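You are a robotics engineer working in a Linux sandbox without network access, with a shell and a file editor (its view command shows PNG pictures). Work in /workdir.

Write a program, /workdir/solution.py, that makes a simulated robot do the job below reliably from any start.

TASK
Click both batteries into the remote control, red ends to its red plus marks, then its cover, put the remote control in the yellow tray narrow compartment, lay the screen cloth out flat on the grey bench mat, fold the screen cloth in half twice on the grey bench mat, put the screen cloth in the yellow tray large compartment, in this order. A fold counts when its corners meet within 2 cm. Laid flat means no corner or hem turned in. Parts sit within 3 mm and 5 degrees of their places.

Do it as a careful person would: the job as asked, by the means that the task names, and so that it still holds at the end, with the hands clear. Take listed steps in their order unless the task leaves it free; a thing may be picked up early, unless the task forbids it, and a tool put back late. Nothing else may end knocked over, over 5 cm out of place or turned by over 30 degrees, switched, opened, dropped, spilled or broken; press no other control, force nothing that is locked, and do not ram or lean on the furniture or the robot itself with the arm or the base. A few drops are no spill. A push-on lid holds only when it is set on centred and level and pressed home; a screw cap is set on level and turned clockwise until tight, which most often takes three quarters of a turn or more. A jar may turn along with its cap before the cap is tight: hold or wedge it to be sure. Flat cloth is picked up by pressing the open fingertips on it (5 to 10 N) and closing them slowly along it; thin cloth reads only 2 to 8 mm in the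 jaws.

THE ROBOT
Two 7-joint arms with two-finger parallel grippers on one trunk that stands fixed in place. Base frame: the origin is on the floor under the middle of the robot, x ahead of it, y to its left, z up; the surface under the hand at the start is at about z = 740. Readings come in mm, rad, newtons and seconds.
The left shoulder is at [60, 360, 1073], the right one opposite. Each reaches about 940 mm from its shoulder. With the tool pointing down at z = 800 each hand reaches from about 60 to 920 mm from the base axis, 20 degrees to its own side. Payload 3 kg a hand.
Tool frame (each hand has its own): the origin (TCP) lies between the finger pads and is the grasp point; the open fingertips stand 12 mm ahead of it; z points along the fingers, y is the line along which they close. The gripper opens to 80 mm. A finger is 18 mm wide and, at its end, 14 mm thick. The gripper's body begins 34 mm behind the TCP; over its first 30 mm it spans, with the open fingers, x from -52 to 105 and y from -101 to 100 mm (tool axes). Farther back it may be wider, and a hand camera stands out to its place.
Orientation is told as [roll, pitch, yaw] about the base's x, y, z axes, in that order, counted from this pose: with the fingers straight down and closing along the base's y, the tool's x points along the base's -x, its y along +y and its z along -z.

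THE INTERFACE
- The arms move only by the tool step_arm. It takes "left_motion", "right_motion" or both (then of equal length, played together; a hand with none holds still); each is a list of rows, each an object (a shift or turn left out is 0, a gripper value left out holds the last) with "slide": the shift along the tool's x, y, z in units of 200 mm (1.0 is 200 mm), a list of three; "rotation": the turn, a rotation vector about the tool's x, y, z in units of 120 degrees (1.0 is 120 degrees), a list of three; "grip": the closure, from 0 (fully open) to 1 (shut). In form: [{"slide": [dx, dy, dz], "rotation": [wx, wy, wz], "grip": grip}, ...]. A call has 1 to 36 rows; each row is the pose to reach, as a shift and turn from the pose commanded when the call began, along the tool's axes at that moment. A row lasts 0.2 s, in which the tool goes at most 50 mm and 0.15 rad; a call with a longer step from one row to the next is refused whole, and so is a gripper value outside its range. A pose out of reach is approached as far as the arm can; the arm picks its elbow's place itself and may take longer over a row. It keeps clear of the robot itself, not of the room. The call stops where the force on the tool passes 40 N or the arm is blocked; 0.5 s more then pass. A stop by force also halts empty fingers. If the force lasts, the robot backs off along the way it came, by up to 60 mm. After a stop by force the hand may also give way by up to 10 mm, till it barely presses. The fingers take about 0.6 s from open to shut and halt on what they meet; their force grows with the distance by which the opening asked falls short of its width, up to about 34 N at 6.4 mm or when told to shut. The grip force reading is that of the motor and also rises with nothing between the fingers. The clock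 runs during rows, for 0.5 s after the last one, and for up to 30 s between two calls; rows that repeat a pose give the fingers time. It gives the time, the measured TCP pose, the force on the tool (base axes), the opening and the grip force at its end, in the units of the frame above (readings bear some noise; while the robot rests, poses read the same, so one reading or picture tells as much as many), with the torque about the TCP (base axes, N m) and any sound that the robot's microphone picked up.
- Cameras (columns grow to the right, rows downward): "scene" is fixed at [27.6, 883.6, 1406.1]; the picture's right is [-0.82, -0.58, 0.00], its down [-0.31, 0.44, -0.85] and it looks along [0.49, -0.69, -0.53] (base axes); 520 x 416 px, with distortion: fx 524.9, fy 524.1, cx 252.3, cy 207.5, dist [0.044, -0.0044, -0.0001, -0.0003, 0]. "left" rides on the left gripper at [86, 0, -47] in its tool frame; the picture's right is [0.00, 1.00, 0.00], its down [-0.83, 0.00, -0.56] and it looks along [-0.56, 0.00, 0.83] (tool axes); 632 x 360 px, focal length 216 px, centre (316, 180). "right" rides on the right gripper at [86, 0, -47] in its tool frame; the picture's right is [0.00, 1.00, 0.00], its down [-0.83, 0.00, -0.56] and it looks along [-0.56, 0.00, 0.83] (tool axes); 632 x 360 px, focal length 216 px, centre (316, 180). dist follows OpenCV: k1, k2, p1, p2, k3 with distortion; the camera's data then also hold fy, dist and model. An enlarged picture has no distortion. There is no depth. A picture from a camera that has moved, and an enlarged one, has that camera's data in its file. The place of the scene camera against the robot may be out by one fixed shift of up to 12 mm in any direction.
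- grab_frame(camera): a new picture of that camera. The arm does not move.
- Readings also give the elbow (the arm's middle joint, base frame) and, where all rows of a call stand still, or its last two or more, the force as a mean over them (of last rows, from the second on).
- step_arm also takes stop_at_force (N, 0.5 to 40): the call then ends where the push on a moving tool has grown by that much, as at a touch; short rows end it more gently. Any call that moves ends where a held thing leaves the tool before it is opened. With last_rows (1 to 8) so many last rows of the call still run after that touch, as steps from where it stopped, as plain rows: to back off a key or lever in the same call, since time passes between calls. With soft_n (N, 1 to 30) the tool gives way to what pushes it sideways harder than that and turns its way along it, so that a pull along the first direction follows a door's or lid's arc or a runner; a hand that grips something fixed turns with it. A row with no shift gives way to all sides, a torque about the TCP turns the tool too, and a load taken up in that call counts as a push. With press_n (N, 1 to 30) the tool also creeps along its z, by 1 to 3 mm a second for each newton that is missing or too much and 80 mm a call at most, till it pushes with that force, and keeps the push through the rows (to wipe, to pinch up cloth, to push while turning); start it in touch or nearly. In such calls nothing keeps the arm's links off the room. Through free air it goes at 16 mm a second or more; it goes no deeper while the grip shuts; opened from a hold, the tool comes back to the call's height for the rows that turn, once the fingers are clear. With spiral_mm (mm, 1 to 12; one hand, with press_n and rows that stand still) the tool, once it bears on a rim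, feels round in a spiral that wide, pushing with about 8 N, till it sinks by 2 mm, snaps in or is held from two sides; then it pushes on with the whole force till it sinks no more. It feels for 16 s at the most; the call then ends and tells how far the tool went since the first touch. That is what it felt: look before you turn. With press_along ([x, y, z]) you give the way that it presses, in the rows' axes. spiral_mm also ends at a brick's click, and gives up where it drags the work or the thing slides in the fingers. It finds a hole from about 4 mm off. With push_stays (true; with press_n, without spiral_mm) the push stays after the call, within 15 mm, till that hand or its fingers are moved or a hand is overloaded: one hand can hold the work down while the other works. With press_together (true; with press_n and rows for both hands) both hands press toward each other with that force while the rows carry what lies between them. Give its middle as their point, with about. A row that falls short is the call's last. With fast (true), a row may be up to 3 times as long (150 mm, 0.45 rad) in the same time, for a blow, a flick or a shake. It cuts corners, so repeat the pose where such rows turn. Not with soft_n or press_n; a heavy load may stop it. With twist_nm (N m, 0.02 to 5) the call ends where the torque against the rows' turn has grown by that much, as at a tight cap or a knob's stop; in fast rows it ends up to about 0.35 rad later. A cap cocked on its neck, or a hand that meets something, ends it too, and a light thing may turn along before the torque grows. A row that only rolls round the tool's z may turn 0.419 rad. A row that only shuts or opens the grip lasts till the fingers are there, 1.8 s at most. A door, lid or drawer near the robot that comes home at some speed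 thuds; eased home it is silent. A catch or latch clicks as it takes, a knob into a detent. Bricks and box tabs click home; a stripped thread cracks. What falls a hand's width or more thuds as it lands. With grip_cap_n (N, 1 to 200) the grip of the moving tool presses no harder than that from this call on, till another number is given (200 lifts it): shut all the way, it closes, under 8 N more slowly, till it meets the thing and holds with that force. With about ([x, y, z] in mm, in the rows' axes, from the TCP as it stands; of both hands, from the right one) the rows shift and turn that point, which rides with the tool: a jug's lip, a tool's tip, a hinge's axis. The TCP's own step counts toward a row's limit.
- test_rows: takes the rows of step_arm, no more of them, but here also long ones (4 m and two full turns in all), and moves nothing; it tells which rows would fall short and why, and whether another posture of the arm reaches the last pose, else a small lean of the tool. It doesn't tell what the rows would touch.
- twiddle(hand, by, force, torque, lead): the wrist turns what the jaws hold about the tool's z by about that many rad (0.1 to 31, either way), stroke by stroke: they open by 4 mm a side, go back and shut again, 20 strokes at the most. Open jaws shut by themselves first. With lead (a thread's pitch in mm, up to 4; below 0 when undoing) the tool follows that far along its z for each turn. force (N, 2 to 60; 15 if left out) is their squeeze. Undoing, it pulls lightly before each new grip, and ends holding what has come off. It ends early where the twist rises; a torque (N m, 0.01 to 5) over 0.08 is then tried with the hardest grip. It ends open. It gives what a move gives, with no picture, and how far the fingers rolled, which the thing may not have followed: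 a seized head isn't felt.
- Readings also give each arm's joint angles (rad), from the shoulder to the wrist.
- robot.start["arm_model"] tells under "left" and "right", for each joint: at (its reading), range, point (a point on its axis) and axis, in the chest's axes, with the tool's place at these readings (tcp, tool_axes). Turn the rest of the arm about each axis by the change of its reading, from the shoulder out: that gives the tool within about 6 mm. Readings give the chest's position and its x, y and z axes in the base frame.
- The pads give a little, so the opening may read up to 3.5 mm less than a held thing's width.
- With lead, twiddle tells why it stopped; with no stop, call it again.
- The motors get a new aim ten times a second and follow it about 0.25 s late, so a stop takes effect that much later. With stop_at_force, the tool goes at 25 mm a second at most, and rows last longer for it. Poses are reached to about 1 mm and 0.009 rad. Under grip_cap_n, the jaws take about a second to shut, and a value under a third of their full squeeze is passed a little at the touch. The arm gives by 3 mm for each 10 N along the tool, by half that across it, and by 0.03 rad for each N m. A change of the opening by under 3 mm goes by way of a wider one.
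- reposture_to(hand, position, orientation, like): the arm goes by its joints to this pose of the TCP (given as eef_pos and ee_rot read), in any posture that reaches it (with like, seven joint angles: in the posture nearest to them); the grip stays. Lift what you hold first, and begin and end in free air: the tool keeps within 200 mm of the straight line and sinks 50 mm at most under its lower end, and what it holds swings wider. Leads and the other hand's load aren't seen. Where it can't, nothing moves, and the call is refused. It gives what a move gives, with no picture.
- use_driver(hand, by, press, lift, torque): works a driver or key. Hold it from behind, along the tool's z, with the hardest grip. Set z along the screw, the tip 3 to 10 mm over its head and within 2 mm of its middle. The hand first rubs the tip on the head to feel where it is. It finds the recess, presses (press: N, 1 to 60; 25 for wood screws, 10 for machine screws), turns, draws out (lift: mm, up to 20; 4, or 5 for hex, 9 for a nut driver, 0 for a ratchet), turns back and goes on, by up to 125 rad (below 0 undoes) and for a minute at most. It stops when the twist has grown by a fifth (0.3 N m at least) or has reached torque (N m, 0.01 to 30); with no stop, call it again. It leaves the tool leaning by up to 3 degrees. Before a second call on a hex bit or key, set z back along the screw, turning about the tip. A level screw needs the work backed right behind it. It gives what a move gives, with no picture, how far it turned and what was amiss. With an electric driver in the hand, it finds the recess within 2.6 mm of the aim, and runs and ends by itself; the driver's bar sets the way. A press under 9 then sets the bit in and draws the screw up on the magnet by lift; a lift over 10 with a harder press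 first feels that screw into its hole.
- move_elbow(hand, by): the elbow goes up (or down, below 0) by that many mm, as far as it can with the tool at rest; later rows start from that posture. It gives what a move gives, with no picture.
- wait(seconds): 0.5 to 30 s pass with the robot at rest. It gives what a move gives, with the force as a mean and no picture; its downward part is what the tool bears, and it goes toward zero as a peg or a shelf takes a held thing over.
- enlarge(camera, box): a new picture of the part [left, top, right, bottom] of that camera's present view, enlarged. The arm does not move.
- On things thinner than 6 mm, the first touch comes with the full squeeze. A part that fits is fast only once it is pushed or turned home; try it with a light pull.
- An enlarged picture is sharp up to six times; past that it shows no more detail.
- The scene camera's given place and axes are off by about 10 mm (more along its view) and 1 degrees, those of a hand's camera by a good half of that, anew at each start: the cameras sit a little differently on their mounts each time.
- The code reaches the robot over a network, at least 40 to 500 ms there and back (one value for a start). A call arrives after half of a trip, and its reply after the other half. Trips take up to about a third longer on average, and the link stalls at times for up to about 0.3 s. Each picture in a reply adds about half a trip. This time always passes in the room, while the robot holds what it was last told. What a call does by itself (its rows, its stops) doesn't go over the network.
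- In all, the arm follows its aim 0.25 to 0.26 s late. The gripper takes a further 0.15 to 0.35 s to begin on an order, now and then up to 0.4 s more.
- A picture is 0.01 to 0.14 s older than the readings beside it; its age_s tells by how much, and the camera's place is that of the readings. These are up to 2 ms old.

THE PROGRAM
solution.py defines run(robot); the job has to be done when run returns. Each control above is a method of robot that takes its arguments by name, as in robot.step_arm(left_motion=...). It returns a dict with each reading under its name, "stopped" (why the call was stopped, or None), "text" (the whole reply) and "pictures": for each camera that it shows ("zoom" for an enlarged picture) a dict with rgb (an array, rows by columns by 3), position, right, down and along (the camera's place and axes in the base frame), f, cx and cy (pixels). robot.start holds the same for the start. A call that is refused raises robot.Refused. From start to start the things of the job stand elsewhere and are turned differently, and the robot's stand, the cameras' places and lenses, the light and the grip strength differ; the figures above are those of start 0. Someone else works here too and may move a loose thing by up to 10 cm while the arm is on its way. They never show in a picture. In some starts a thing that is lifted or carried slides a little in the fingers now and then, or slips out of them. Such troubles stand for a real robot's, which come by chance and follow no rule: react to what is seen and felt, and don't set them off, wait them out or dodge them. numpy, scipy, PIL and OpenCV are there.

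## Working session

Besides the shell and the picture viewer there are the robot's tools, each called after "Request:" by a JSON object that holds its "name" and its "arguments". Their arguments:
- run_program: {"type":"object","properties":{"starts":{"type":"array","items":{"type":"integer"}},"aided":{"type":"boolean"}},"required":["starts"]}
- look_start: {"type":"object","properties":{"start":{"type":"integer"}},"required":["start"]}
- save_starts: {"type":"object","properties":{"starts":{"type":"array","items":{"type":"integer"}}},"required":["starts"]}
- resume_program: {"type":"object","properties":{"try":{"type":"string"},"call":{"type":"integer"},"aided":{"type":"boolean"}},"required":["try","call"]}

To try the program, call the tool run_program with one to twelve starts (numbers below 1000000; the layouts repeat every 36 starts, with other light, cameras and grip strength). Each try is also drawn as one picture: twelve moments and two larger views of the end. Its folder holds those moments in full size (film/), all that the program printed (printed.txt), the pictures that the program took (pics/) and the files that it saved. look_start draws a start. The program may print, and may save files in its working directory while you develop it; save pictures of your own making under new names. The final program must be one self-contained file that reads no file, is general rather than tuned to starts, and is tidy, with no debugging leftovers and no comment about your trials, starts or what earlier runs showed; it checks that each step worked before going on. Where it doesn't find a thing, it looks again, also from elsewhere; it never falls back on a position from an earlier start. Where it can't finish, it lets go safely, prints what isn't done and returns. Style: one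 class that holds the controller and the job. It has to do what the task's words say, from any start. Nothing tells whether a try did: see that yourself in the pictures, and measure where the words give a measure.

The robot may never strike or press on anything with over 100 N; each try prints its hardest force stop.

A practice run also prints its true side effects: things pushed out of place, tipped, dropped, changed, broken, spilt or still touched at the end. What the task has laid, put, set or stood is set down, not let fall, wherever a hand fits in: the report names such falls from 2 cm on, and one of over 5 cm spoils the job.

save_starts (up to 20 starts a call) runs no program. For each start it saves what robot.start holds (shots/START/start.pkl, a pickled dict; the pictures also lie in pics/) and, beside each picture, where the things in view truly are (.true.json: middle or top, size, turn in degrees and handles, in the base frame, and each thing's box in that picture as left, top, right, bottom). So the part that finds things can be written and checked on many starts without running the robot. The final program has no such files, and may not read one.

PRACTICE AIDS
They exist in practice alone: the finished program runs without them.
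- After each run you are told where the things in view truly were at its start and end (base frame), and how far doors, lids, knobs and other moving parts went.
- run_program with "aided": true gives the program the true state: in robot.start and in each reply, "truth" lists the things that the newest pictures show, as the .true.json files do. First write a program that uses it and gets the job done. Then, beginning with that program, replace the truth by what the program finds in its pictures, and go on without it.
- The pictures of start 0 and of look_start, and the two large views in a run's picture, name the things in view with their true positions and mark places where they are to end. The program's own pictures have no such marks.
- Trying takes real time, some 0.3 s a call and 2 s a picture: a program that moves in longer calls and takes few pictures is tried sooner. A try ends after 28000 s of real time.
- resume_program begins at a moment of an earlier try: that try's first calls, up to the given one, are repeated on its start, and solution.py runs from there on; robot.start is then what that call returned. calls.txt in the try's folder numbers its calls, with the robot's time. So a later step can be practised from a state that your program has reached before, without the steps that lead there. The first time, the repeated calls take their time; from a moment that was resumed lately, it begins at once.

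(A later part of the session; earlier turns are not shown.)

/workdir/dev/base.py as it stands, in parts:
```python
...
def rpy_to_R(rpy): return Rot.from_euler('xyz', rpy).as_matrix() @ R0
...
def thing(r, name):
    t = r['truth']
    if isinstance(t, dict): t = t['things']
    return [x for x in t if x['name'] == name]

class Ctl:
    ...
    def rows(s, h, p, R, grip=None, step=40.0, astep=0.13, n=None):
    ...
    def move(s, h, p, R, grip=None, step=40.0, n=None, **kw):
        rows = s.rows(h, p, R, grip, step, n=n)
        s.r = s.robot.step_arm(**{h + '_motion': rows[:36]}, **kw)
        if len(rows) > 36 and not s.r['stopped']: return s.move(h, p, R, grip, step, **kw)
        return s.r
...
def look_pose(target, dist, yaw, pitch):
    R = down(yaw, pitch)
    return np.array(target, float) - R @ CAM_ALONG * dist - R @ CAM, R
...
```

View /workdir/v/a.png

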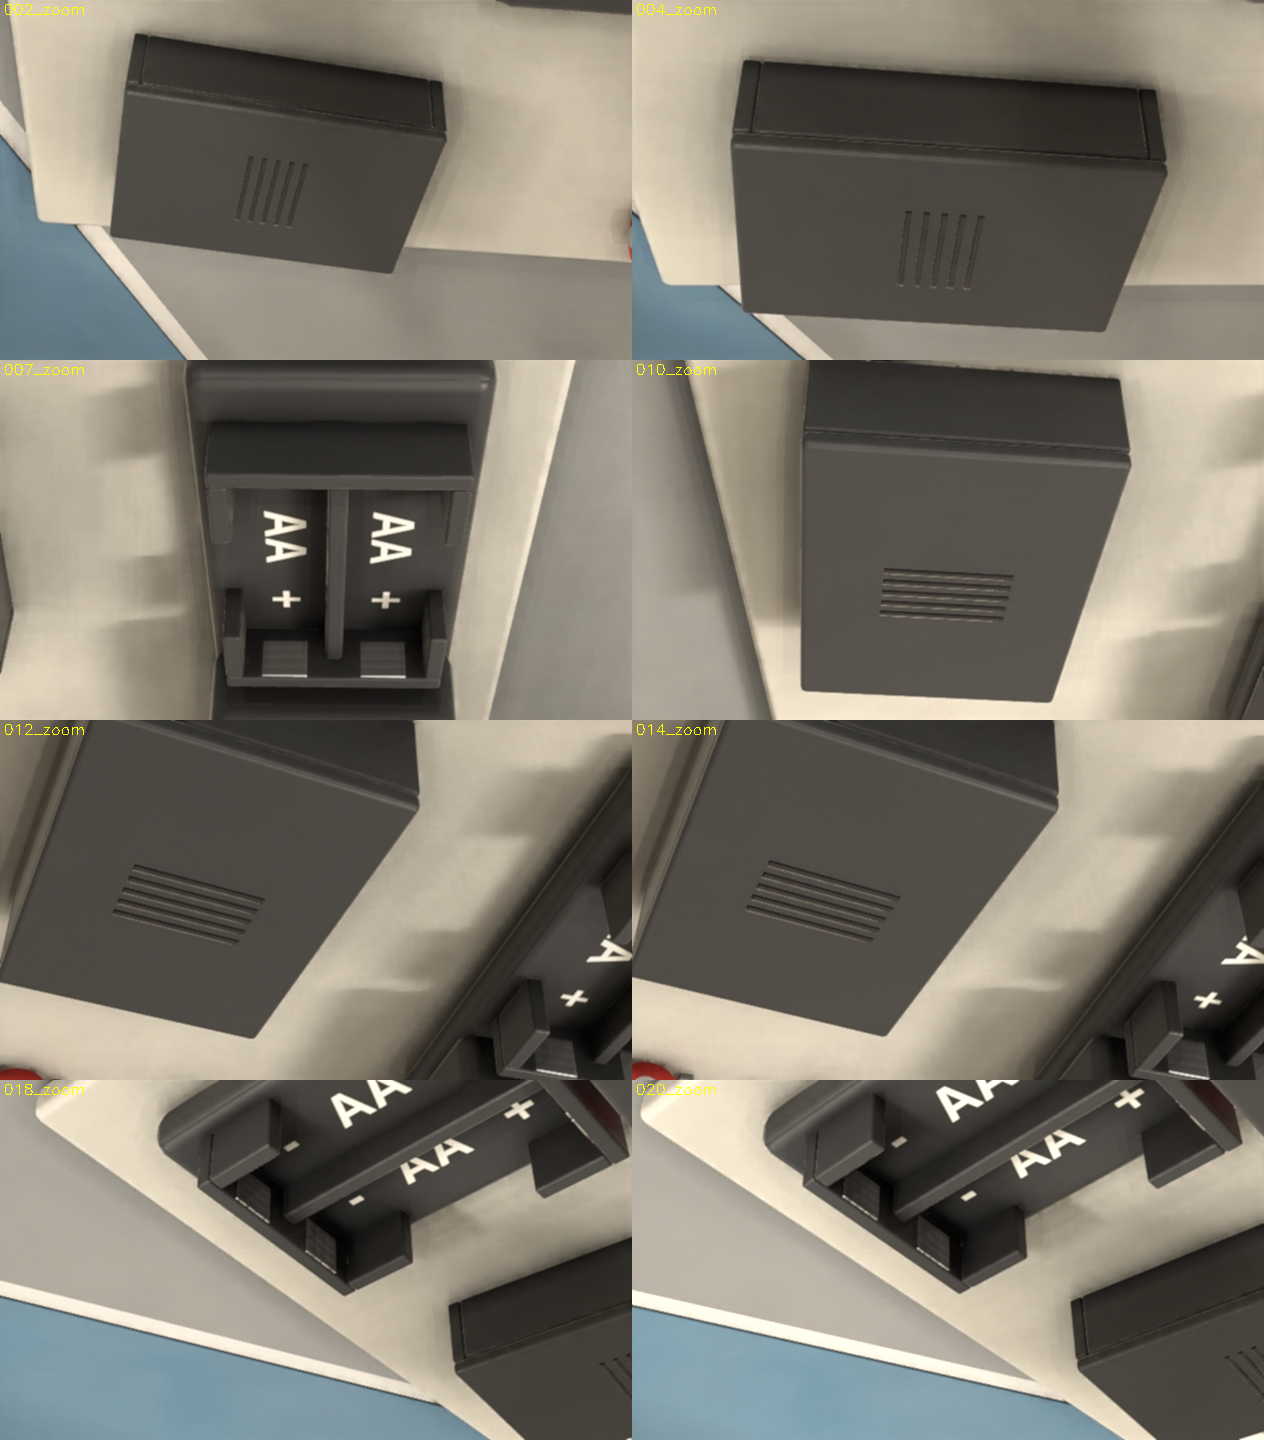

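```bash
cd /workdir && python3 - <<'E'
import pickle, numpy as np, sys
sys.path.insert(0,'dev')
from base import *
np.set_printoptions(precision=3,suppress=True,linewidth=200)
for s in range(36):
    d=pickle.load(open(f'shots/{s}/start.pkl','rb'))
    o=f'{s} '
    for h in ('left','right'):
        p=d['pictures'][h]; R=rpy_to_R(d[h+'_ee_rot']); t=np.array(d[h+'_eef_pos'])
        o+=f"{t.round(0)} {d[h+'_ee_rot']} cam {(R.T@(p['position']-t)).round(0)} {(R.T@p['along']).round(2)} f {p['f']} {p['rgb'].shape[:2]} {'D' if 'dist' in p else ''}| "
    p=d['pictures']['scene']
    print(o, p['rgb'].shape[:2], p['f'], d['arm_model']['left']['point'][0], d['chest position'])
E
cat > dev/e1.py <<'E'
def run(robot):
    c = Ctl(robot)
    rem = thing(c.r, 'remote control')[0]
    ry = np.radians(rem['yaw']); u = np.array([np.cos(ry), np.sin(ry), 0])
    p = np.array(rem['centre']) - 50 * u
    for yaw, pitch in ((ry - np.pi/2, -0.3), (ry, -0.3), (ry + np.pi/2, -0.3)):
        t = robot.test_rows(right_motion=c.rows('right', *look_pose(p, 190, yaw, pitch)))
        print(t)
        r = c.move('right', *look_pose(p, 190, yaw, pitch)); print([l for l in r['text'].split('\n') if not l.startswith('left') and not l.startswith('chest')])
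E
cat dev/base.py dev/e1.py > solution.py
```

```text
0 [ 634.  149. 1051.] [0.0, 0.0, 0.0] cam [ 86.   1. -48.] [-0.56  0.    0.83] f 215.9 (360, 632) | [ 511. -314. 1068.] [0.0, 0.0, 0.0] cam [ 85.  -0. -46.] [-0.56  0.    0.83] f 215.9 (360, 632) |  (416, 520) 524.9 [60.0, 360.0, 0.0] [-0.1, 0.0, 1073.2]
1 [ 646.  260. 1073.] [0.0, 0.0, 0.0] cam [ 86.   1. -48.] [-0.56  0.    0.83] f 215.9 (360, 632) | [ 562. -289. 1044.] [0.0, 0.0, 0.0] cam [ 85.  -0. -46.] [-0.56  0.    0.83] f 215.9 (360, 632) |  (416, 520) 553.3 [60.0, 360.0, 0.0] [0.2, 0.1, 1072.9]
2 [ 561.  217. 1009.] [0.0, 0.0, 0.0] cam [ 84.  -0. -46.] [-0.56  0.    0.83] f 215.9 (360, 632) | [ 544. -245. 1008.] [0.0, 0.0, 0.0] cam [ 86.   0. -46.] [-0.56  0.    0.83] f 215.9 (360, 632) |  (416, 520) 568.8 [60.0, 360.0, 0.0] [-0.0, 0.1, 1073.0]
3 [ 510.  165. 1045.] [0.0, 0.0, 0.0] cam [ 86.  -0. -48.] [-0.56 -0.    0.83] f 215.9 (360, 632) | [ 557. -255. 1044.] [0.0, 0.0, 0.0] cam [ 86.   0. -47.] [-0.56 -0.    0.83] f 215.9 (360, 632) |  (416, 520) 555.1 [60.0, 360.0, 0.0] [-0.1, -0.1, 1073.2]
4 [ 504.  132. 1056.] [0.0, 0.0, 0.0] cam [ 86.   1. -48.] [-0.56  0.    0.83] f 215.9 (360, 632) | [ 545. -216. 1038.] [0.0, 0.0, 0.0] cam [ 85.   0. -46.] [-0.56  0.    0.83] f 215.9 (360, 632) |  (416, 520) 398.9 [60.0, 360.0, 0.0] [0.1, 0.0, 1073.3]
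5 [ 668.  179. 1026.] [0.0, 0.0, 0.0] cam [ 85.   0. -48.] [-0.56  0.    0.83] f 215.9 (360, 632) | [ 561. -247. 1044.] [0.0, 0.0, 0.0] cam [ 86.  -0. -46.] [-0.56  0.    0.83] f 215.9 (360, 632) |  (416, 520) 484.7 [60.0, 360.0, 0.0] [-0.1, -0.0, 1072.9]
6 [541. 186. 992.] [0.0, 0.0, 0.0] cam [ 85.   0. -48.] [-0.56  0.    0.83] f 215.9 (360, 632) | [ 505. -226. 1073.] [0.0, 0.0, 0.0] cam [ 86.  -0. -47.] [-0.56  0.    0.83] f 215.9 (360, 632) |  (416, 520) 519.7 [60.0, 360.0, 0.0] [0.0, -0.1, 1073.0]
7 [587. 155. 998.] [0.0, 0.0, 0.0] cam [ 86.  -1. -48.] [-0.56  0.    0.83] f 215.9 (360, 632) | [ 620. -285. 1014.] [0.0, 0.0, 0.0] cam [ 86.   0. -46.] [-0.56  0.    0.83] f 215.9 (360, 632) |  (416, 520) 505.1 [60.0, 360.0, 0.0] [0.1, -0.1, 1073.0]
8 [ 610.  166. 1082.] [0.0, 0.0, 0.0] cam [ 86.   0. -48.] [-0.56 -0.    0.83] f 215.9 (360, 632) | [ 580. -326. 1095.] [0.0, 0.0, 0.0] cam [ 86.  -0. -47.] [-0.56 -0.    0.83] f 215.9 (360, 632) |  (416, 520) 568.8 [60.0, 360.0, 0.0] [-0.0, 0.0, 1073.2]
9 [ 635.  220. 1089.] [0.0, 0.0, 0.0] cam [ 86.  -1. -48.] [-0.56 -0.    0.83] f 215.9 (360, 632) | [ 593. -296. 1004.] [0.0, 0.0, 0.0] cam [ 85.   0. -45.] [-0.56 -0.    0.83] f 215.9 (360, 632) |  (416, 520) 367.3 [60.0, 360.0, 0.0] [-0.1, 0.0, 1072.8]
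10 [ 564.  137. 1047.] [0.0, 0.0, 0.0] cam [ 86.   0. -48.] [-0.56 -0.    0.83] f 215.9 (360, 632) | [ 519. -274. 1034.] [0.0, 0.0, 0.0] cam [ 85.   0. -46.] [-0.56 -0.    0.83] f 215.9 (360, 632) |  (416, 520) 498.1 [60.0, 360.0, 0.0] [-0.1, -0.0, 1073.1]
11 [ 558.  152. 1031.] [0.0, 0.0, 0.0] cam [ 86.   1. -48.] [-0.56  0.    0.83] f 215.9 (360, 632) | [ 564. -386. 1023.] [0.0, 0.0, 0.0] cam [ 85.  -0. -46.] [-0.56  0.    0.83] f 215.9 (360, 632) |  (416, 520) 568.8 [60.0, 360.0, 0.0] [0.1, 0.0, 1072.9]
12 [ 597.  240. 1061.] [0.0, 0.0, 0.0] cam [ 86.   0. -48.] [-0.56 -0.    0.83] f 215.9 (360, 632) | [ 466. -255. 1038.] [0.0, 0.0, 0.0] cam [ 85.  -0. -47.] [-0.56 -0.    0.83] f 215.9 (360, 632) |  (416, 520) 430.7 [60.0, 360.0, 0.0] [0.0, -0.0, 1072.9]
13 [ 484.  174. 1032.] [0.0, 0.0, 0.0] cam [ 86.   0. -48.] [-0.56  0.    0.83] f 215.9 (360, 632) | [ 515. -211. 1022.] [0.0, 0.0, 0.0] cam [ 85.   0. -46.] [-0.56  0.    0.83] f 215.9 (360, 632) |  (416, 520) 369.6 [60.0, 360.0, 0.0] [0.1, 0.3, 1072.9]
14 [ 679.  148. 1046.] [0.0, 0.0, 0.0] cam [ 86.   1. -48.] [-0.56 -0.    0.83] f 215.9 (360, 632) | [ 495. -360. 1093.] [0.0, 0.0, 0.0] cam [ 86.  -0. -47.] [-0.56 -0.    0.83] f 215.9 (360, 632) |  (416, 520) 526.1 [60.0, 360.0, 0.0] [0.1, 0.0, 1073.0]
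15 [ 494.  150. 1070.] [0.0, 0.0, 0.0] cam [ 86.   0. -48.] [-0.56  0.    0.83] f 215.9 (360, 632) | [ 425. -290. 1066.] [0.0, 0.0, 0.0] cam [ 85.   0. -47.] [-0.56  0.    0.83] f 215.9 (360, 632) |  (416, 520) 496.4 [60.0, 360.0, 0.0] [-0.1, 0.0, 1073.0]
16 [ 409.   37. 1070.] [0.0, 0.0, 0.0] cam [ 85.   0. -48.] [-0.56  0.    0.83] f 215.9 (360, 632) | [ 504. -352. 1094.] [0.0, 0.0, 0.0] cam [ 86.  -1. -46.] [-0.56  0.    0.83] f 215.9 (360, 632) |  (416, 520) 514.7 [60.0, 360.0, 0.0] [-0.0, 0.1, 1072.9]
17 [569. 291. 996.] [0.0, 0.0, 0.0] cam [ 86.  -1. -48.] [-0.56 -0.    0.83] f 215.9 (360, 632) | [ 610. -234. 1089.] [0.0, 0.0, 0.0] cam [ 86.   0. -46.] [-0.56 -0.    0.83] f 215.9 (360, 632) |  (416, 520) 354.7 [60.0, 360.0, 0.0] [0.0, -0.0, 1073.0]
18 [ 558.  275. 1071.] [0.0, 0.0, 0.0] cam [ 86.  -0. -48.] [-0.56 -0.    0.83] f 215.9 (360, 632) | [ 616. -328. 1063.] [0.0, 0.0, 0.0] cam [ 85.   1. -46.] [-0.56 -0.    0.83] f 215.9 (360, 632) |  (416, 520) 568.8 [60.0, 360.0, 0.0] [0.0, -0.1, 1073.0]
19 [ 590.  189. 1036.] [0.0, 0.0, 0.0] cam [ 85.   0. -48.] [-0.56  0.    0.83] f 215.9 (360, 632) | [ 558. -284. 1064.] [0.0, 0.0, 0.0] cam [ 87.  -1. -46.] [-0.56  0.    0.83] f 215.9 (360, 632) |  (416, 520) 515.4 [60.0, 360.0, 0.0] [0.2, -0.1, 1072.8]
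20 [ 552.  256. 1045.] [0.0, 0.0, 0.0] cam [ 86.   1. -48.] [-0.56  0.    0.83] f 215.9 (360, 632) | [ 473. -250. 1096.] [0.0, 0.0, 0.0] cam [ 85.  -0. -46.] [-0.56  0.    0.83] f 215.9 (360, 632) |  (416, 520) 469.5 [60.0, 360.0, 0.0] [-0.1, 0.0, 1073.1]
21 [ 598.  171. 1042.] [0.0, 0.0, 0.0] cam [ 86.   1. -48.] [-0.56  0.    0.83] f 215.9 (360, 632) | [ 555. -332. 1067.] [0.0, 0.0, 0.0] cam [ 85.  -0. -47.] [-0.56  0.    0.83] f 215.9 (360, 632) |  (416, 520) 408.9 [60.0, 360.0, 0.0] [-0.0, 0.0, 1073.0]
22 [ 435.  321. 1098.] [0.0, 0.0, 0.0] cam [ 86.  -1. -48.] [-0.56  0.    0.83] f 215.9 (360, 632) | [ 590. -100. 1065.] [0.0, 0.0, 0.0] cam [ 86.   0. -46.] [-0.56  0.    0.83] f 215.9 (360, 632) |  (416, 520) 551.5 [60.0, 360.0, 0.0] [0.0, -0.1, 1073.0]
23 [ 408.   40. 1070.] [0.0, 0.0, 0.0] cam [ 86.   1. -48.] [-0.56  0.    0.83] f 215.9 (360, 632) | [ 461. -280. 1087.] [0.0, 0.0, 0.0] cam [ 86.   0. -46.] [-0.56  0.    0.83] f 215.9 (360, 632) |  (416, 520) 374.5 [60.0, 360.0, 0.0] [-0.0, -0.1, 1073.1]
24 [ 613.  162. 1046.] [0.0, 0.0, 0.0] cam [ 86.   1. -48.] [-0.56  0.    0.83] f 215.9 (360, 632) | [ 465. -221. 1070.] [0.0, 0.0, 0.0] cam [ 86.  -1. -46.] [-0.56  0.    0.83] f 215.9 (360, 632) |  (416, 520) 499.8 [60.0, 360.0, 0.0] [0.0, 0.1, 1072.9]
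25 [ 546.  158. 1036.] [0.0, 0.0, 0.0] cam [ 85.  -1. -48.] [-0.56  0.    0.83] f 215.9 (360, 632) | [ 521. -315. 1056.] [0.0, 0.0, 0.0] cam [ 86.   0. -46.] [-0.56  0.    0.83] f 215.9 (360, 632) |  (416, 520) 390.9 [60.0, 360.0, 0.0] [0.2, -0.1, 1072.9]
26 [ 534.  118. 1078.] [0.0, 0.0, 0.0] cam [ 86.   1. -48.] [-0.56 -0.    0.83] f 215.9 (360, 632) | [ 518. -426. 1028.] [0.0, 0.0, 0.0] cam [ 85.  -0. -46.] [-0.56 -0.    0.83] f 215.9 (360, 632) |  (416, 520) 379.5 [60.0, 360.0, 0.0] [-0.0, -0.0, 1072.9]
27 [ 537.  115. 1076.] [0.0, 0.0, 0.0] cam [ 84.   0. -44.] [-0.56 -0.    0.83] f 215.9 (360, 632) | [ 437. -270. 1075.] [0.0, 0.0, 0.0] cam [ 85.   0. -46.] [-0.56  0.    0.83] f 215.9 (360, 632) |  (416, 520) 436.5 [60.0, 360.0, 0.0] [0.0, -0.1, 1073.1]
28 [ 453.  246. 1078.] [0.0, 0.0, 0.0] cam [ 86.  -1. -48.] [-0.56 -0.    0.83] f 215.9 (360, 632) | [ 584. -160. 1073.] [0.0, -0.001, 0.0] cam [ 86.   1. -46.] [-0.56 -0.    0.83] f 215.9 (360, 632) |  (416, 520) 402.3 [60.0, 360.0, 0.0] [-0.0, 0.2, 1073.1]
29 [ 679.  153. 1074.] [0.0, 0.0, 0.0] cam [ 85.  -0. -48.] [-0.56 -0.    0.83] f 215.9 (360, 632) | [ 443. -298. 1019.] [0.0, 0.0, 0.0] cam [ 86.  -0. -47.] [-0.56 -0.    0.83] f 215.9 (360, 632) |  (416, 520) 372.3 [60.0, 360.0, 0.0] [-0.0, -0.2, 1072.9]
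30 [ 522.  101. 1030.] [0.0, 0.0, 0.0] cam [ 87.  -0. -48.] [-0.56  0.    0.83] f 215.9 (360, 632) | [ 597. -287. 1028.] [0.0, 0.0, 0.0] cam [ 86.   1. -46.] [-0.56  0.    0.83] f 215.9 (360, 632) |  (416, 520) 399.9 [60.0, 360.0, 0.0] [0.1, 0.0, 1072.9]
31 [ 513.   34. 1076.] [0.0, 0.0, 0.0] cam [ 86.  -1. -48.] [-0.56 -0.    0.83] f 215.9 (360, 632) | [ 411. -478. 1028.] [0.0, 0.0, 0.0] cam [ 86.   0. -46.] [-0.56 -0.    0.83] f 215.9 (360, 632) |  (416, 520) 438.2 [60.0, 360.0, 0.0] [0.0, -0.1, 1073.1]
32 [ 500.  164. 1034.] [0.0, 0.0, 0.0] cam [ 86.   0. -48.] [-0.56  0.    0.83] f 215.9 (360, 632) | [ 462. -284. 1074.] [0.0, 0.0, 0.0] cam [ 85.   0. -46.] [-0.56  0.    0.83] f 215.9 (360, 632) |  (416, 520) 427.9 [60.0, 360.0, 0.0] [-0.2, 0.1, 1073.0]
33 [ 588.  226. 1074.] [0.0, 0.0, 0.0] cam [ 85.  -0. -48.] [-0.56  0.    0.83] f 215.9 (360, 632) | [ 550. -215. 1058.] [0.0, 0.0, 0.0] cam [ 86.  -0. -47.] [-0.56 -0.    0.83] f 215.9 (360, 632) |  (416, 520) 568.8 [60.0, 360.0, 0.0] [-0.1, -0.1, 1073.0]
34 [ 603.  251. 1050.] [0.0, 0.0, 0.0] cam [ 85.  -0. -48.] [-0.56  0.    0.83] f 215.9 (360, 632) | [ 582. -379. 1046.] [0.0, 0.0, 0.0] cam [ 86.  -0. -46.] [-0.56  0.    0.83] f 215.9 (360, 632) |  (416, 520) 496.8 [60.0, 360.0, 0.0] [-0.1, -0.0, 1072.9]
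35 [ 573.  163. 1084.] [0.0, 0.0, 0.0] cam [ 87.   0. -48.] [-0.56  0.    0.83] f 215.9 (360, 632) | [ 500. -339. 1021.] [0.0, 0.0, 0.0] cam [ 85.   0. -46.] [-0.56  0.    0.83] f 215.9 (360, 632) |  (416, 520) 568.8 [60.0, 360.0, 0.0] [0.1, 0.1, 1072.8]
```

Request:
{"name": "run_program", "arguments": {"starts": [0], "aided": true}}

```text
start 0: the program ran to its end; ended at 7 s after 6 calls; force stops 0; side effects: none; picture: runs/006_start0/film.png
truly, at the start (base frame, mm): remote control middle [347.0, -201.0, 761.0], turned 64.0 degrees; battery middle [432.0, -175.0, 755.0], turned 64.0 degrees; battery middle [464.0, -191.0, 755.0], turned -116.0 degrees; battery cover middle [399.0, -281.0, 757.0], turned 58.0 degrees; yellow tray narrow compartment top [576.0, 400.0, 744.0], turned -78.0 degrees; screen cloth middle [505.0, 73.0, 753.0], its own corners [[396.0, -41.0, 741.0], [606.0, -24.0, 741.0], [606.0, 174.0, 743.0], [389.0, 161.0, 742.0]], 43% lying open; grey bench mat top [480.0, 111.0, 740.0], turned 0.0 degrees; yellow tray large compartment top [426.0, 368.0, 744.0], turned -78.0 degrees; red loom middle [570.0, -436.0, 743.0]; remote board middle [385.0, -219.0, 745.0], turned -26.0 degrees; yellow loom middle [670.0, -436.0, 743.0]; red plug middle [547.0, -518.0, 745.0], turned -85.0 degrees; red plug middle [593.0, -518.0, 745.0], turned -95.0 degrees; yellow plug middle [647.0, -518.0, 745.0], turned -76.0 degrees; yellow tray middle [469.0, 378.0, 752.0], turned -78.0 degrees; yellow plug middle [693.0, -518.0, 745.0], turned -109.0 degrees
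truly, at the end (base frame, mm): remote control middle [347.0, -201.0, 761.0], turned 64.0 degrees; battery middle [432.0, -175.0, 755.0], turned 64.0 degrees; battery middle [464.0, -191.0, 755.0], turned -116.0 degrees; battery cover middle [399.0, -281.0, 757.0], turned 58.0 degrees; yellow tray narrow compartment top [576.0, 400.0, 744.0], turned -78.0 degrees; screen cloth middle [505.0, 73.0, 753.0], its own corners [[396.0, -41.0, 741.0], [606.0, -24.0, 741.0], [606.0, 174.0, 743.0], [389.0, 161.0, 742.0]], 43% lying open; grey bench mat top [480.0, 111.0, 740.0], turned 0.0 degrees; yellow tray large compartment top [426.0, 368.0, 744.0], turned -78.0 degrees; remote board middle [385.0, -219.0, 745.0], turned -26.0 degrees; red loom middle [570.0, -436.0, 743.0]; red plug middle [547.0, -518.0, 745.0], turned -85.0 degrees; red plug middle [593.0, -518.0, 745.0], turned -95.0 degrees; yellow tray middle [469.0, 378.0, 752.0], turned -78.0 degrees; yellow loom middle [670.0, -436.0, 743.0]
5.0], 'size': [50.0, 14.0, 14.0], 'yaw': 64.0, 'tilt': 6, 'foot_top_z': [747.0, 763.0]}, {'name': 'battery', 'centre': [464.0, -191.0, 755.0], 'size': [50.0, 14.0, 14.0], 'yaw': -116.0, 'tilt': 6, 'foot_top_z': [747.0, 763.0]}, {'name': 'battery cover', 'centre': [399.0, -281.0, 757.0], 'size': [65.0, 46.0, 18.0], 'yaw': 58.0, 'tilt': 0, 'foot_top_z': [748.0, 766.0]}, {'name': 'yellow tray narrow compartment', 'top': [576.0, 400.0, 744.0], 'size': [206.0, 82.0], 'yaw': -78.0}, {'name': 'screen cloth', 'centre': [505.0, 73.0, 753.0], 'corners': [[606.0, 174.0, 743.0], [389.0, 161.0, 742.0], [396.0, -41.0, 741.0], [606.0, -24.0, 741.0]], 'top_z': 788.0, 'own_corners': [[396.0, -41.0, 741.0], [606.0, -24.0, 741.0], [606.0, 174.0, 743.0], [389.0, 161.0, 742.0]], 'lies_open': 0.43},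 {'name': 'grey bench mat', 'top': [480.0, 111.0, 740.0], 'size': [448.0, 899.0], 'yaw': 0.0}, {'name': 'yellow tray large compartment', 'top': [426.0, 368.0, 744.0], 'size': [206.0, 212.0], 'yaw': -78.0}, {'name': 'remote board', 'centre': [385.0, -219.0, 745.0], 'size': [156.0, 210.0, 10.0], 'yaw': -26.0, 'tilt': 0, 'foot_top_z': [740.0, 750.0]}, {'name': 'red loom', 'centre': [570.0, -436.0, 743.0], 'corners': [[587.0, -384.0, 742.0], [553.0, -384.0, 742.0], [547.0, -503.0, 745.0], [593.0, -503.0, 745.0]], 'top_z': 745.0}, {'name': 'red plug', 'centre': [547.0, -518.0, 745.0], 'size': [10.0, 24.0, 27.0], 'yaw': -85.0, 'tilt': 90, 'foot_top_z': [740.0, 750.0]}, {'name': 'red plug', 'centre': [593.0, -518.0, 745.0], 'size': [10.0, 24.0, 27.0], 'yaw': -95.0, 'tilt': 90, 'foot_top_z': [740.0, 750.0]}, {'name': 'yellow tray', 'centre': [469.0, 378.0, 752.0], 'size': [215.0, 310.0, 25.0], 'yaw': -78.0, 'tilt': 0, 'foot_top_z': [740.0, 765.0]}, {'name': 'yellow loom', 'centre': [670.0, -436.0, 743.0], 'corners': [[687.0, -384.0, 742.0], [653.0, -384.0, 742.0], [647.0, -503.0, 745.0], [693.0, -503.0, 745.0]], 'top_z': 745.0}], 'pictures': {}}
['time_s: 6.4', 'right_eef_pos: [326.3, -241.7, 901.2]', 'right_ee_rot: [-0.012, -0.238, -0.263]', 'right_wrist_force: [0.1, 0.4, 0.1]', 'right_moment: [0.01, 0.03, -0.01]', 'right_opening: 79.9', 'right_grip_force: 0.0', 'right_joint angles: [-0.445, -1.667, 1.557, 3.033, 1.571, 1.429, -0.072]', 'right_elbow: [-192.8, -151.3, 1044.2]', 'right hand out of reach, approached as far as the arm can: row 1 (row 1: joint 4 at its end (1 is at the shoulder); short by 2.0 mm and 0.07 rad)', "right joints allow a turn about the tool's z of: [2.094, -3.491]"]
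```

```bash
cd /workdir && cat >> dev/base.py <<'E'
class Rec:
    """Records all calls and replies."""
    def __init__(s, robot): s._r = robot; s.start = robot.start; s.Refused = robot.Refused; s.log = [('start', {}, robot.start)]
    def __getattr__(s, n):
        f = getattr(s._r, n)
        def g(**kw):
            t = time.time(); r = f(**kw); s.log.append((n, kw, r)); s.last_dt = time.time() - t; return r
        return g
    def dump(s): pickle.dump(s.log, open('log.pkl', 'wb'))
E
cat > dev/e1.py <<'E'
def run(robot):
    robot = Rec(robot)
    c = Ctl(robot)
    rem = thing(c.r, 'remote control')[0]
    ry = np.radians(rem['yaw']); u = np.array([np.cos(ry), np.sin(ry), 0])
    p = np.array(rem['centre']) - 15 * u + [0, 0, 10]
    for yaw, pitch, d in ((ry - np.pi, 0, 190), (ry - np.pi/2, 0, 190), (ry - np.pi/2, .6, 190), (ry - np.pi/2, -.3, 190), (ry, 0, 190), (ry, .5, 190), (ry + np.pi/2, 0, 190), (ry + np.pi/2, -.4, 190)):
        c.move('right', *look_pose(p, d, yaw, pitch)); c.r = robot.wait(seconds=0.5)
        r = robot.enlarge(camera='right', box=[216, 123, 416, 237])
        r = robot.grab_frame(camera='right')
        c.move('right', *look_pose(p - 38 * u, 170, yaw, pitch)); c.r = robot.wait(seconds=0.5)
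        r = robot.enlarge(camera='right', box=[256, 146, 376, 214])
    robot.dump()
E
cat dev/base.py dev/e1.py > solution.py
```

```text
(no output)
```

Request:
{"name": "run_program", "arguments": {"starts": [13], "aided": true}}

```text
start 13: the program ran to its end; ended at 49 s after 56 calls; force stops 0; side effects: none; picture: runs/007_start13/film.png
truly, at the start (base frame, mm): remote control middle [470.0, -135.0, 761.0], turned 68.0 degrees; battery middle [552.0, -103.0, 755.0], turned 68.0 degrees; battery middle [586.0, -117.0, 755.0], turned -112.0 degrees; battery cover middle [528.0, -212.0, 757.0], turned 62.0 degrees; yellow tray narrow compartment top [614.0, 436.0, 744.0], turned -83.0 degrees; screen cloth middle [511.0, 128.0, 753.0], its own corners [[430.0, -6.0, 741.0], [631.0, 56.0, 741.0], [588.0, 249.0, 744.0], [378.0, 189.0, 742.0]], 43% lying open; grey bench mat top [480.0, 111.0, 740.0], turned 0.0 degrees; yellow tray large compartment top [462.0, 418.0, 744.0], turned -83.0 degrees; remote board middle [509.0, -151.0, 745.0], turned -22.0 degrees; red loom middle [570.0, -436.0, 743.0]; yellow tray middle [506.0, 423.0, 752.0], turned -83.0 degrees; yellow loom middle [670.0, -436.0, 743.0]; red plug middle [547.0, -518.0, 745.0], turned -85.0 degrees; red plug middle [593.0, -518.0, 745.0], turned -95.0 degrees; yellow plug middle [647.0, -518.0, 745.0], turned -76.0 degrees; yellow plug middle [693.0, -518.0, 745.0], turned -109.0 degrees
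truly, at the end (base frame, mm): remote control middle [470.0, -135.0, 761.0], turned 68.0 degrees; battery middle [552.0, -103.0, 755.0], turned 68.0 degrees; battery middle [586.0, -117.0, 755.0], turned -112.0 degrees; battery cover middle [528.0, -212.0, 757.0], turned 62.0 degrees; yellow tray narrow compartment top [614.0, 436.0, 744.0], turned -83.0 degrees; screen cloth middle [511.0, 128.0, 753.0], its own corners [[430.0, -6.0, 741.0], [631.0, 56.0, 741.0], [588.0, 249.0, 744.0], [378.0, 189.0, 742.0]], 43% lying open; grey bench mat top [480.0, 111.0, 740.0], turned 0.0 degrees; yellow tray large compartment top [462.0, 418.0, 744.0], turned -83.0 degrees; remote board middle [509.0, -151.0, 745.0], turned -22.0 degrees; red loom middle [570.0, -436.0, 743.0]; yellow loom middle [670.0, -436.0, 743.0]; red plug middle [547.0, -518.0, 745.0], turned -85.0 degrees; red plug middle [593.0, -518.0, 745.0], turned -95.0 degrees; yellow plug middle [647.0, -518.0, 745.0], turned -76.0 degrees; yellow tray middle [506.0, 423.0, 752.0], turned -83.0 degrees; yellow plug middle [693.0, -518.0, 745.0], turned -109.0 degrees
```

```bash
cd /workdir && ls runs/007*; python3 - <<'E'
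import pickle, numpy as np, sys, glob
sys.path.insert(0,'dev')
from base import *
np.set_printoptions(precision=2,suppress=True,linewidth=200)
L=pickle.load(open(glob.glob('runs/007*/**/log.pkl',recursive=True)[0],'rb'))
z=[]
for n,kw,r in L:
    if 'right_eef_pos' in r: 
        R=rpy_to_R(r['right_ee_rot']); t=np.array(r['right_eef_pos'])
        print(n,r['time_s'],t,r['right_ee_rot'],[l for l in r['text'].split('\n') if 'reach' in l])
    if n=='enlarge':
        p=r['pictures']['zoom']; z.append(p['rgb'][:,:,::-1])
        C=np.c_[p['right'],p['down'],p['along']]
        print('     cam',R.T@(p['position']-t),(R.T@C).T.ravel()*1000,p['f'])
cv2.imwrite('v/a.png',np.vstack([np.hstack(z[1::2][i*2:i*2+2]) for i in range(4)]))
E
```

```text
calls.txt
film
film.png
log.pkl
pics
printed.txt
solution.py
start 0.0 [ 514.8 -210.9 1021.5] [0.0, 0.0, 0.0] []
step_arm 5.6 [ 472.7 -129.3  881.9] [0.002, -0.005, -1.955] []
wait 6.6 [ 472.3 -129.6  882. ] [0.002, -0.003, -1.951] []
     cam [ 86.32   0.32 -46.36] [   1.53 1000.04    1.5  -827.29    2.08 -561.72 -561.77   -0.47  827.29] 681.7
step_arm 7.8 [ 453.2 -174.9  863.3] [0.002, 0.005, -1.958] []
wait 8.8 [ 453.2 -175.   863.3] [0.002, 0.004, -1.958] []
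     cam [ 86.15   0.35 -46.56] [   0.97  999.97    0.1  -827.24    0.92 -561.91 -561.88    0.42  827.26] 1137.0
step_arm 12.1 [ 446.3 -141.4  882.3] [0.002, 0.005, -0.382] []
wait 13.2 [ 446.3 -141.5  882.1] [0.002, 0.005, -0.388] []
     cam [ 85.42   0.49 -46.17] [   2.53  999.98   -0.49 -827.47    1.79 -561.44 -561.48    1.76  827.51] 681.7
step_arm 14.3 [ 440.8 -181.   864.8] [0.002, -0.005, -0.377] []
wait 15.4 [ 440.8 -180.9  864.8] [0.0, -0.005, -0.377] []
     cam [ 85.43   0.39 -46.63] [   1.11 1000.02   -1.21 -827.5     0.1  -561.47 -561.52    1.54  827.52] 1137.0
step_arm 17.2 [ 507.8 -166.3  873.8] [-0.005, 0.607, -0.391] []
wait 18.3 [ 507.7 -166.2  873.6] [-0.005, 0.607, -0.391] []
     cam [ 85.18   0.09 -46.77] [   2.43  999.99    0.22 -827.31    2.13 -561.65 -561.59    1.15  827.37] 681.7
step_arm 19.4 [ 491.4 -201.3  852.2] [-0.003, 0.599, -0.389] []
wait 20.5 [ 491.6 -201.4  852.3] [0.005, 0.597, -0.384] []
     cam [ 84.73   0.18 -47.  ] [   1.32 1000.01   -0.15 -827.64    1.01 -561.26 -561.3     0.83  827.62] 1137.0
step_arm 22.6 [ 414.6 -129.   871.5] [0.0, -0.302, -0.385] []
wait 23.6 [ 414.4 -128.6  871.3] [-0.002, -0.3, -0.382] []
     cam [ 85.79   0.47 -46.53] [   0.33 1000.04   -1.27 -827.83   -0.36 -561.02 -561.06    1.22  827.78] 681.7
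step_arm 24.8 [ 416.6 -171.6  857.8] [0.0, -0.299, -0.382] []
wait 26.0 [ 416.9 -171.5  857.9] [-0.002, -0.3, -0.382] []
     cam [ 85.64   0.41 -46.59] [  -0.09  999.97   -1.45 -827.89   -0.86 -560.89 -560.88    1.28  827.93] 1137.0
step_arm 29.3 [ 455.3 -167.   880.6] [-0.004, -0.002, 1.192] []
wait 30.3 [ 455.4 -167.3  880.4] [-0.005, -0.003, 1.189] []
     cam [ 85.34  -0.18 -46.56] [   0.09  999.97   -1.6  -826.33   -0.82 -563.13 -563.21    1.3   826.3 ] 681.7
step_arm 31.4 [ 446.3 -192.9  863.1] [0.005, 0.003, 1.189] []
wait 32.5 [ 446.5 -192.9  863.3] [0.005, 0.005, 1.189] []
     cam [ 85.28  -0.51 -46.68] [   0.11  999.99   -1.   -826.14   -0.57 -563.55 -563.52    0.95  826.11] 1137.0
step_arm 34.0 [ 477.6 -117.2  877.9] [0.001, 0.501, 1.182] []
wait 35.0 [ 477.7 -117.2  878. ] [0.003, 0.497, 1.181] []
     cam [ 84.93  -0.44 -47.11] [   2.52 1000.01    0.62 -826.44    2.39 -562.94 -563.03    0.91  826.44] 681.7
step_arm 36.2 [ 463.2 -150.6  858.7] [-0.007, 0.498, 1.187] []
wait 37.3 [ 463.5 -150.6  858.8] [-0.007, 0.499, 1.185] []
     cam [ 84.72  -0.75 -46.64] [   2.14 1000.      0.32 -826.18    2.04 -563.5  -563.43    0.91  826.24] 1137.0
step_arm 40.6 [ 484.5 -156.5  881.5] [0.0, -0.001, 2.761] []
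wait 41.7 [ 484.5 -156.4  881.5] [0.0, -0.001, 2.76] []
     cam [ 86.45  -0.34 -46.59] [   1.4  1000.01    0.6  -825.76    1.51 -564.17 -564.1     0.3   825.76] 681.7
step_arm 42.9 [ 459.6 -187.3  864.8] [0.0, -0.001, 2.761] []
wait 44.0 [ 459.4 -186.9  865.2] [0.002, -0.001, 2.76] []
     cam [ 86.17  -0.13 -46.59] [   1.63 1000.02    2.2  -825.66    2.6  -564.07 -564.13   -0.91  825.66] 1137.0
step_arm 45.4 [ 521.1 -170.9  865.4] [0.002, -0.403, 2.759] []
wait 46.5 [ 521.3 -170.7  865.1] [0.0, -0.4, 2.76] []
     cam [ 86.99  -0.31 -46.55] [   0.42 1000.01    0.15 -826.23    0.42 -563.43 -563.37    0.06  826.21] 681.7
step_arm 47.6 [ 491.8 -200.4  853.8] [0.0, -0.4, 2.752] []
wait 48.7 [ 491.5 -201.   853.8] [0.004, -0.401, 2.751] []
     cam [ 86.56  -0.23 -46.69] [   1.59 1000.03    1.8  -826.37    2.34 -563.1  -563.     -0.64  826.42] 1137.0
```

View /workdir/v/a.png

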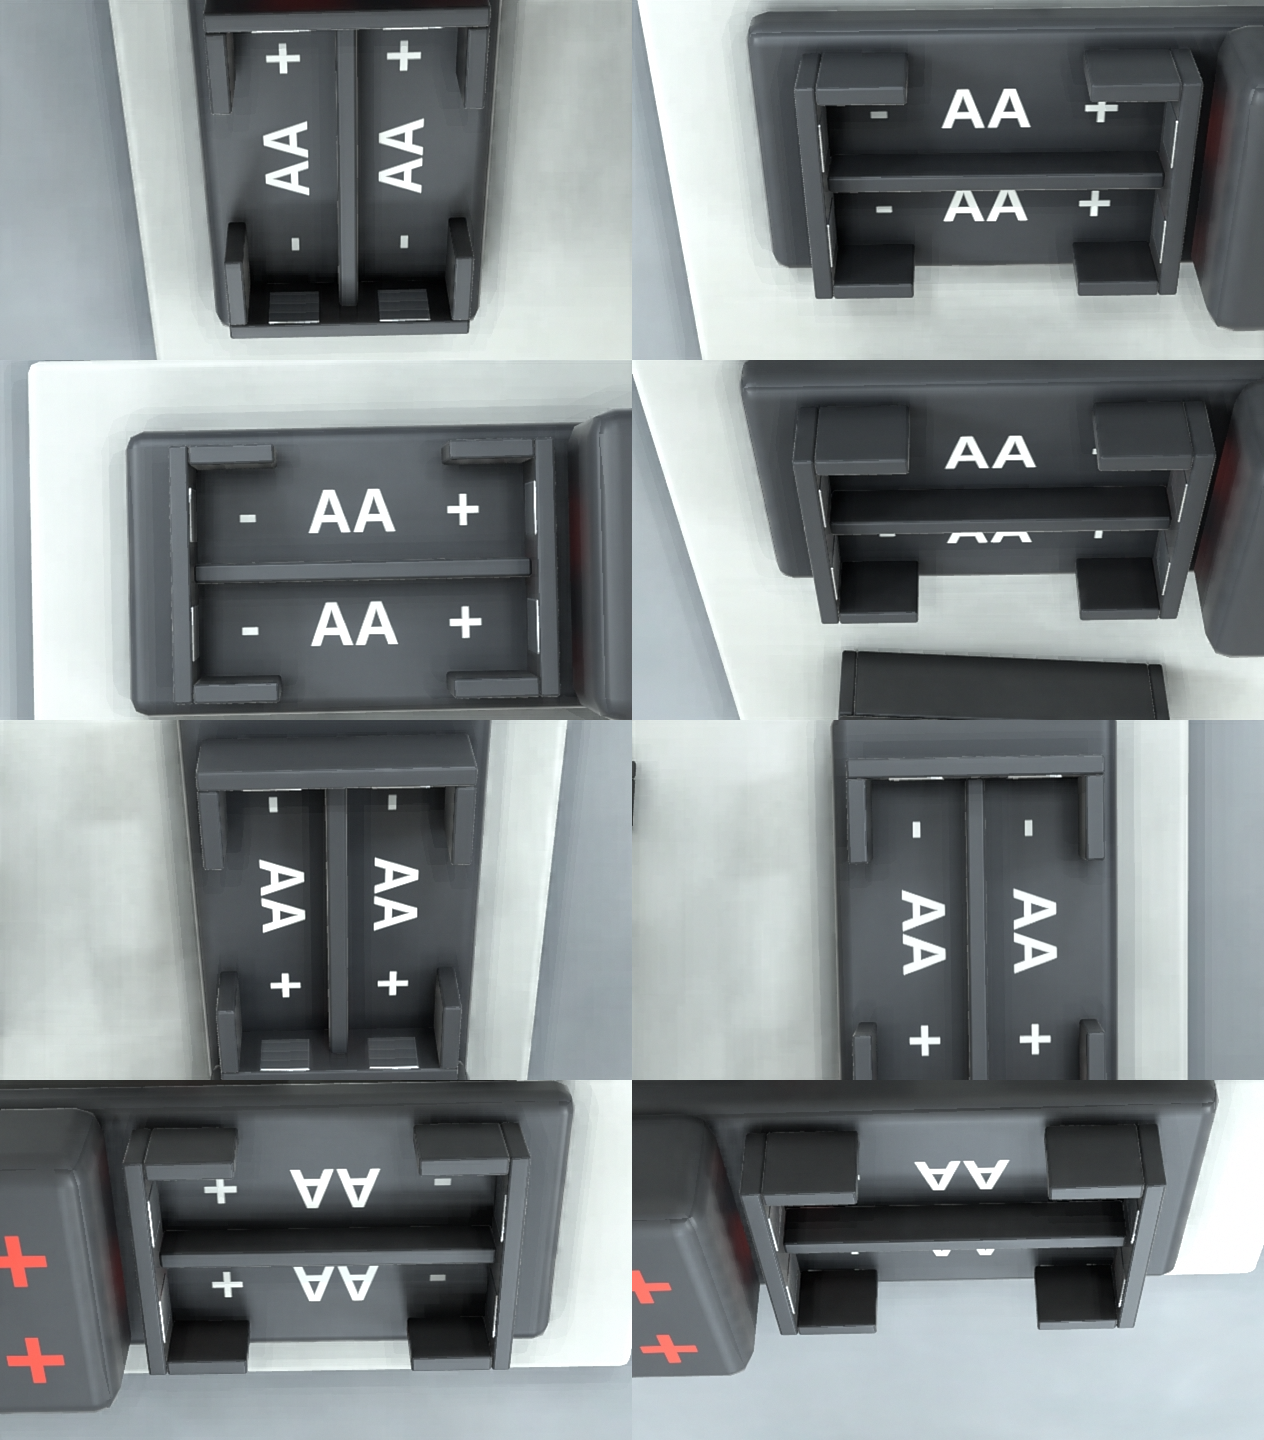

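```bash
cd /workdir && cat > dev/ba0.py <<'E'
import pickle, numpy as np, sys, glob
sys.path.insert(0,'dev')
from base import *
from scipy.optimize import least_squares
np.set_printoptions(precision=2,suppress=True,linewidth=200)
L=pickle.load(open(glob.glob('runs/007*/log.pkl')[0],'rb'))
V=[]
for n,kw,r in L:
    if 'right_eef_pos' in r: R=rpy_to_R(r['right_ee_rot']); t=np.array(r['right_eef_pos'])
    if n=='enlarge':
        p=r['pictures']['zoom']; V.append(dict(p=p,R=R,t=t,C=np.c_[p['right'],p['down'],p['along']],c=np.array(p['position'])))
def blobs(v):
    im=v['p']['rgb'].astype(np.float32)
    out=[]
    red=im[...,0]-np.maximum(im[...,1],im[...,2]); wh=im.min(2)
    for kind,m in (('r',red>70),('w',wh>160)):
        n,lab,st,ce=cv2.connectedComponentsWithStats(m.astype(np.uint8))
        for i in range(1,n):
            if 15<st[i,4]<3000 and st[i,0]>0 and st[i,1]>0 and st[i,0]+st[i,2]<632 and st[i,1]+st[i,3]<360: out.append((kind,ce[i],st[i,4]))
    return out
ry=np.radians(68); U=np.array([[np.cos(ry),-np.sin(ry),0],[np.sin(ry),np.cos(ry),0],[0,0,1]]); O=np.array([470,-135,0.])
def back(v,px,z):
    p=v['p']; d=v['C']@np.array([(px[0]-p['cx'])/p['f'],(px[1]-p['cy'])/p['f'],1]); s=(z-v['c'][2])/d[2]
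    return U.T@(v['c']+s*d-O), s*s/p['f']**2*np.linalg.norm(d)/abs(d[2])/np.linalg.norm(d)
if __name__=='__main__':
  for i,v in enumerate(V[:8]):
    print(i,[(k,back(v,c,775 if k=='r' else 757)[0][:2].round(1).tolist(),round(a*back(v,c,757)[1],1)) for k,c,a in blobs(v)][:16])
E
python3 dev/ba0.py | sed 's/np.float64//g' | cut -c1-600
```

```text
0 [('r', [-10.5, -12.3], (40.4)), ('r', [-10.9, 6.0], (40.6)), ('w', [23.9, -10.6], (7.0)), ('w', [23.6, -7.4], (5.2)), ('w', [21.4, 2.8], (4.4)), ('w', [15.5, -9.3], (19.9)), ('w', [-33.3, 7.8], (3.6)), ('w', [-32.9, -8.4], (3.4)), ('w', [-39.7, 4.5], (10.0)), ('w', [-39.2, -13.9], (9.4)), ('w', [-53.5, -14.3], (24.6)), ('w', [-54.0, 4.1], (24.3)), ('w', [-61.3, 3.8], (24.4)), ('w', [-60.8, -14.5], (24.8)), ('w', [-74.7, 3.0], (2.8)), ('w', [-94.3, 2.9], (4.0))]
1 [('w', [-33.3, -14.2], (2.0)), ('w', [-33.7, 5.4], (2.0)), ('w', [-37.9, -13.3], (10.2)), ('w', [-38.3, 5.0], (10.2)), ('w', [-40.0, 47.5], (1.1)), ('w', [-48.9, 47.8], (3.9)), ('w', [-49.3, 45.8], (0.5)), ('w', [-52.4, -13.8], (23.0)), ('w', [-52.8, 4.6], (22.7)), ('w', [-55.2, 42.8], (0.8)), ('w', [-59.7, -13.9], (23.1)), ('w', [-60.2, 4.5], (22.4)), ('w', [-73.1, -14.8], (3.0)), ('w', [-73.5, 3.6], (3.0)), ('w', [-90.4, -17.2], (1.3)), ('w', [-90.8, 1.0], (0.7))]
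2 [('r', [-1.1, 4.8], (42.3)), ('r', [-0.7, -13.6], (43.2)), ('r', [74.9, -50.6], (299.4)), ('w', [-44.0, 2.8], (24.2)), ('w', [-51.3, 2.7], (24.0)), ('w', [-29.6, 2.8], (8.0)), ('w', [-64.4, 1.7], (2.3)), ('w', [63.9, -11.4], (12.5)), ('w', [44.6, -10.7], (4.6)), ('w', [-51.0, -15.9], (23.2)), ('w', [-43.6, -15.9], (23.2)), ('w', [-29.3, -15.2], (10.9)), ('w', [-64.2, -16.7], (2.4)), ('w', [-19.9, -21.8], (2.1)), ('w', [46.7, -20.9], (5.8)), ('w', [57.1, -22.4], (11.1))]
3 [('w', [-50.5, 3.4], (23.0)), ('w', [-43.2, 3.5], (22.6)), ('w', [-28.7, 3.6], (8.3)), ('w', [-16.4, -2.7], (2.3)), ('w', [-73.2, -4.0], (2.0)), ('w', [-50.1, -15.4], (21.0)), ('w', [-42.8, -15.3], (21.2)), ('w', [-28.3, -14.6], (9.9)), ('w', [-63.4, -16.0], (2.5)), ('w', [-16.0, -22.3], (2.3)), ('w', [-72.8, -23.7], (2.0))]
4 [('r', [-1.7, 5.1], (37.0)), ('r', [-1.4, -13.0], (37.8)), ('w', [37.4, 21.0], (1.5)), ('w', [5.8, 20.3], (9.4)), ('w', [19.2, 20.4], (5.5)), ('w', [-20.4, 4.8], (2.1)), ('w', [-50.8, 3.0], (22.6)), ('w', [-43.7, 3.1], (23.0)), ('w', [-29.6, 3.5], (10.0)), ('w', [61.2, 1.6], (12.0)), ('w', [42.4, 2.3], (3.7)), ('w', [-63.9, 2.2], (2.1)), ('w', [36.7, -9.4], (18.6)), ('w', [44.5, -7.7], (5.3)), ('w', [54.6, -9.1], (10.4)), ('w', [60.4, -8.9], (4.0))]
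5 [('w', [-17.6, 4.1], (2.7)), ('w', [-72.8, 6.4], (0.6)), ('w', [-43.4, 3.5], (22.5)), ('w', [-50.6, 3.3], (22.4)), ('w', [-29.2, 3.9], (10.3)), ('w', [-72.8, 1.7], (0.8)), ('w', [-63.6, 2.5], (2.8)), ('w', [-43.1, -14.6], (22.9)), ('w', [-17.2, -14.7], (2.4)), ('w', [-50.2, -14.7], (22.7)), ('w', [-72.5, -13.8], (0.9)), ('w', [-28.8, -14.2], (10.4)), ('w', [-63.3, -15.5], (3.2)), ('w', [-72.3, -18.8], (0.5))]
6 [('r', [-1.0, 3.3], (48.6)), ('r', [-0.6, -15.5], (47.6)), ('r', [72.1, -39.5], (411.8)), ('r', [44.0, -73.0], (502.5)), ('w', [-51.8, 1.4], (25.7)), ('w', [-44.4, 1.6], (24.9)), ('w', [-29.5, -18.3], (2.7)), ('w', [-51.6, -19.1], (12.8)), ('w', [-44.2, -19.0], (12.2)), ('w', [47.4, -23.2], (5.7)), ('w', [67.7, -23.8], (14.7)), ('w', [41.3, -36.0], (23.6)), ('w', [49.8, -34.0], (7.2)), ('w', [60.7, -35.5], (12.4)), ('w', [66.8, -35.5], (5.2)), ('w', [50.1, -37.5], (8.2))]
7 [('w', [-50.4, 2.6], (23.4)), ('w', [-43.1, 2.8], (22.9)), ('w', [-30.7, 3.1], (0.6)), ('w', [-15.2, -9.1], (2.2)), ('w', [-73.8, -10.4], (2.2)), ('w', [-28.0, -17.0], (2.4)), ('w', [-49.9, -17.8], (11.2)), ('w', [-42.6, -17.7], (11.4)), ('w', [-63.4, -17.3], (1.3)), ('w', [-14.7, -29.6], (2.2)), ('w', [-73.4, -31.0], (2.3))]
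```

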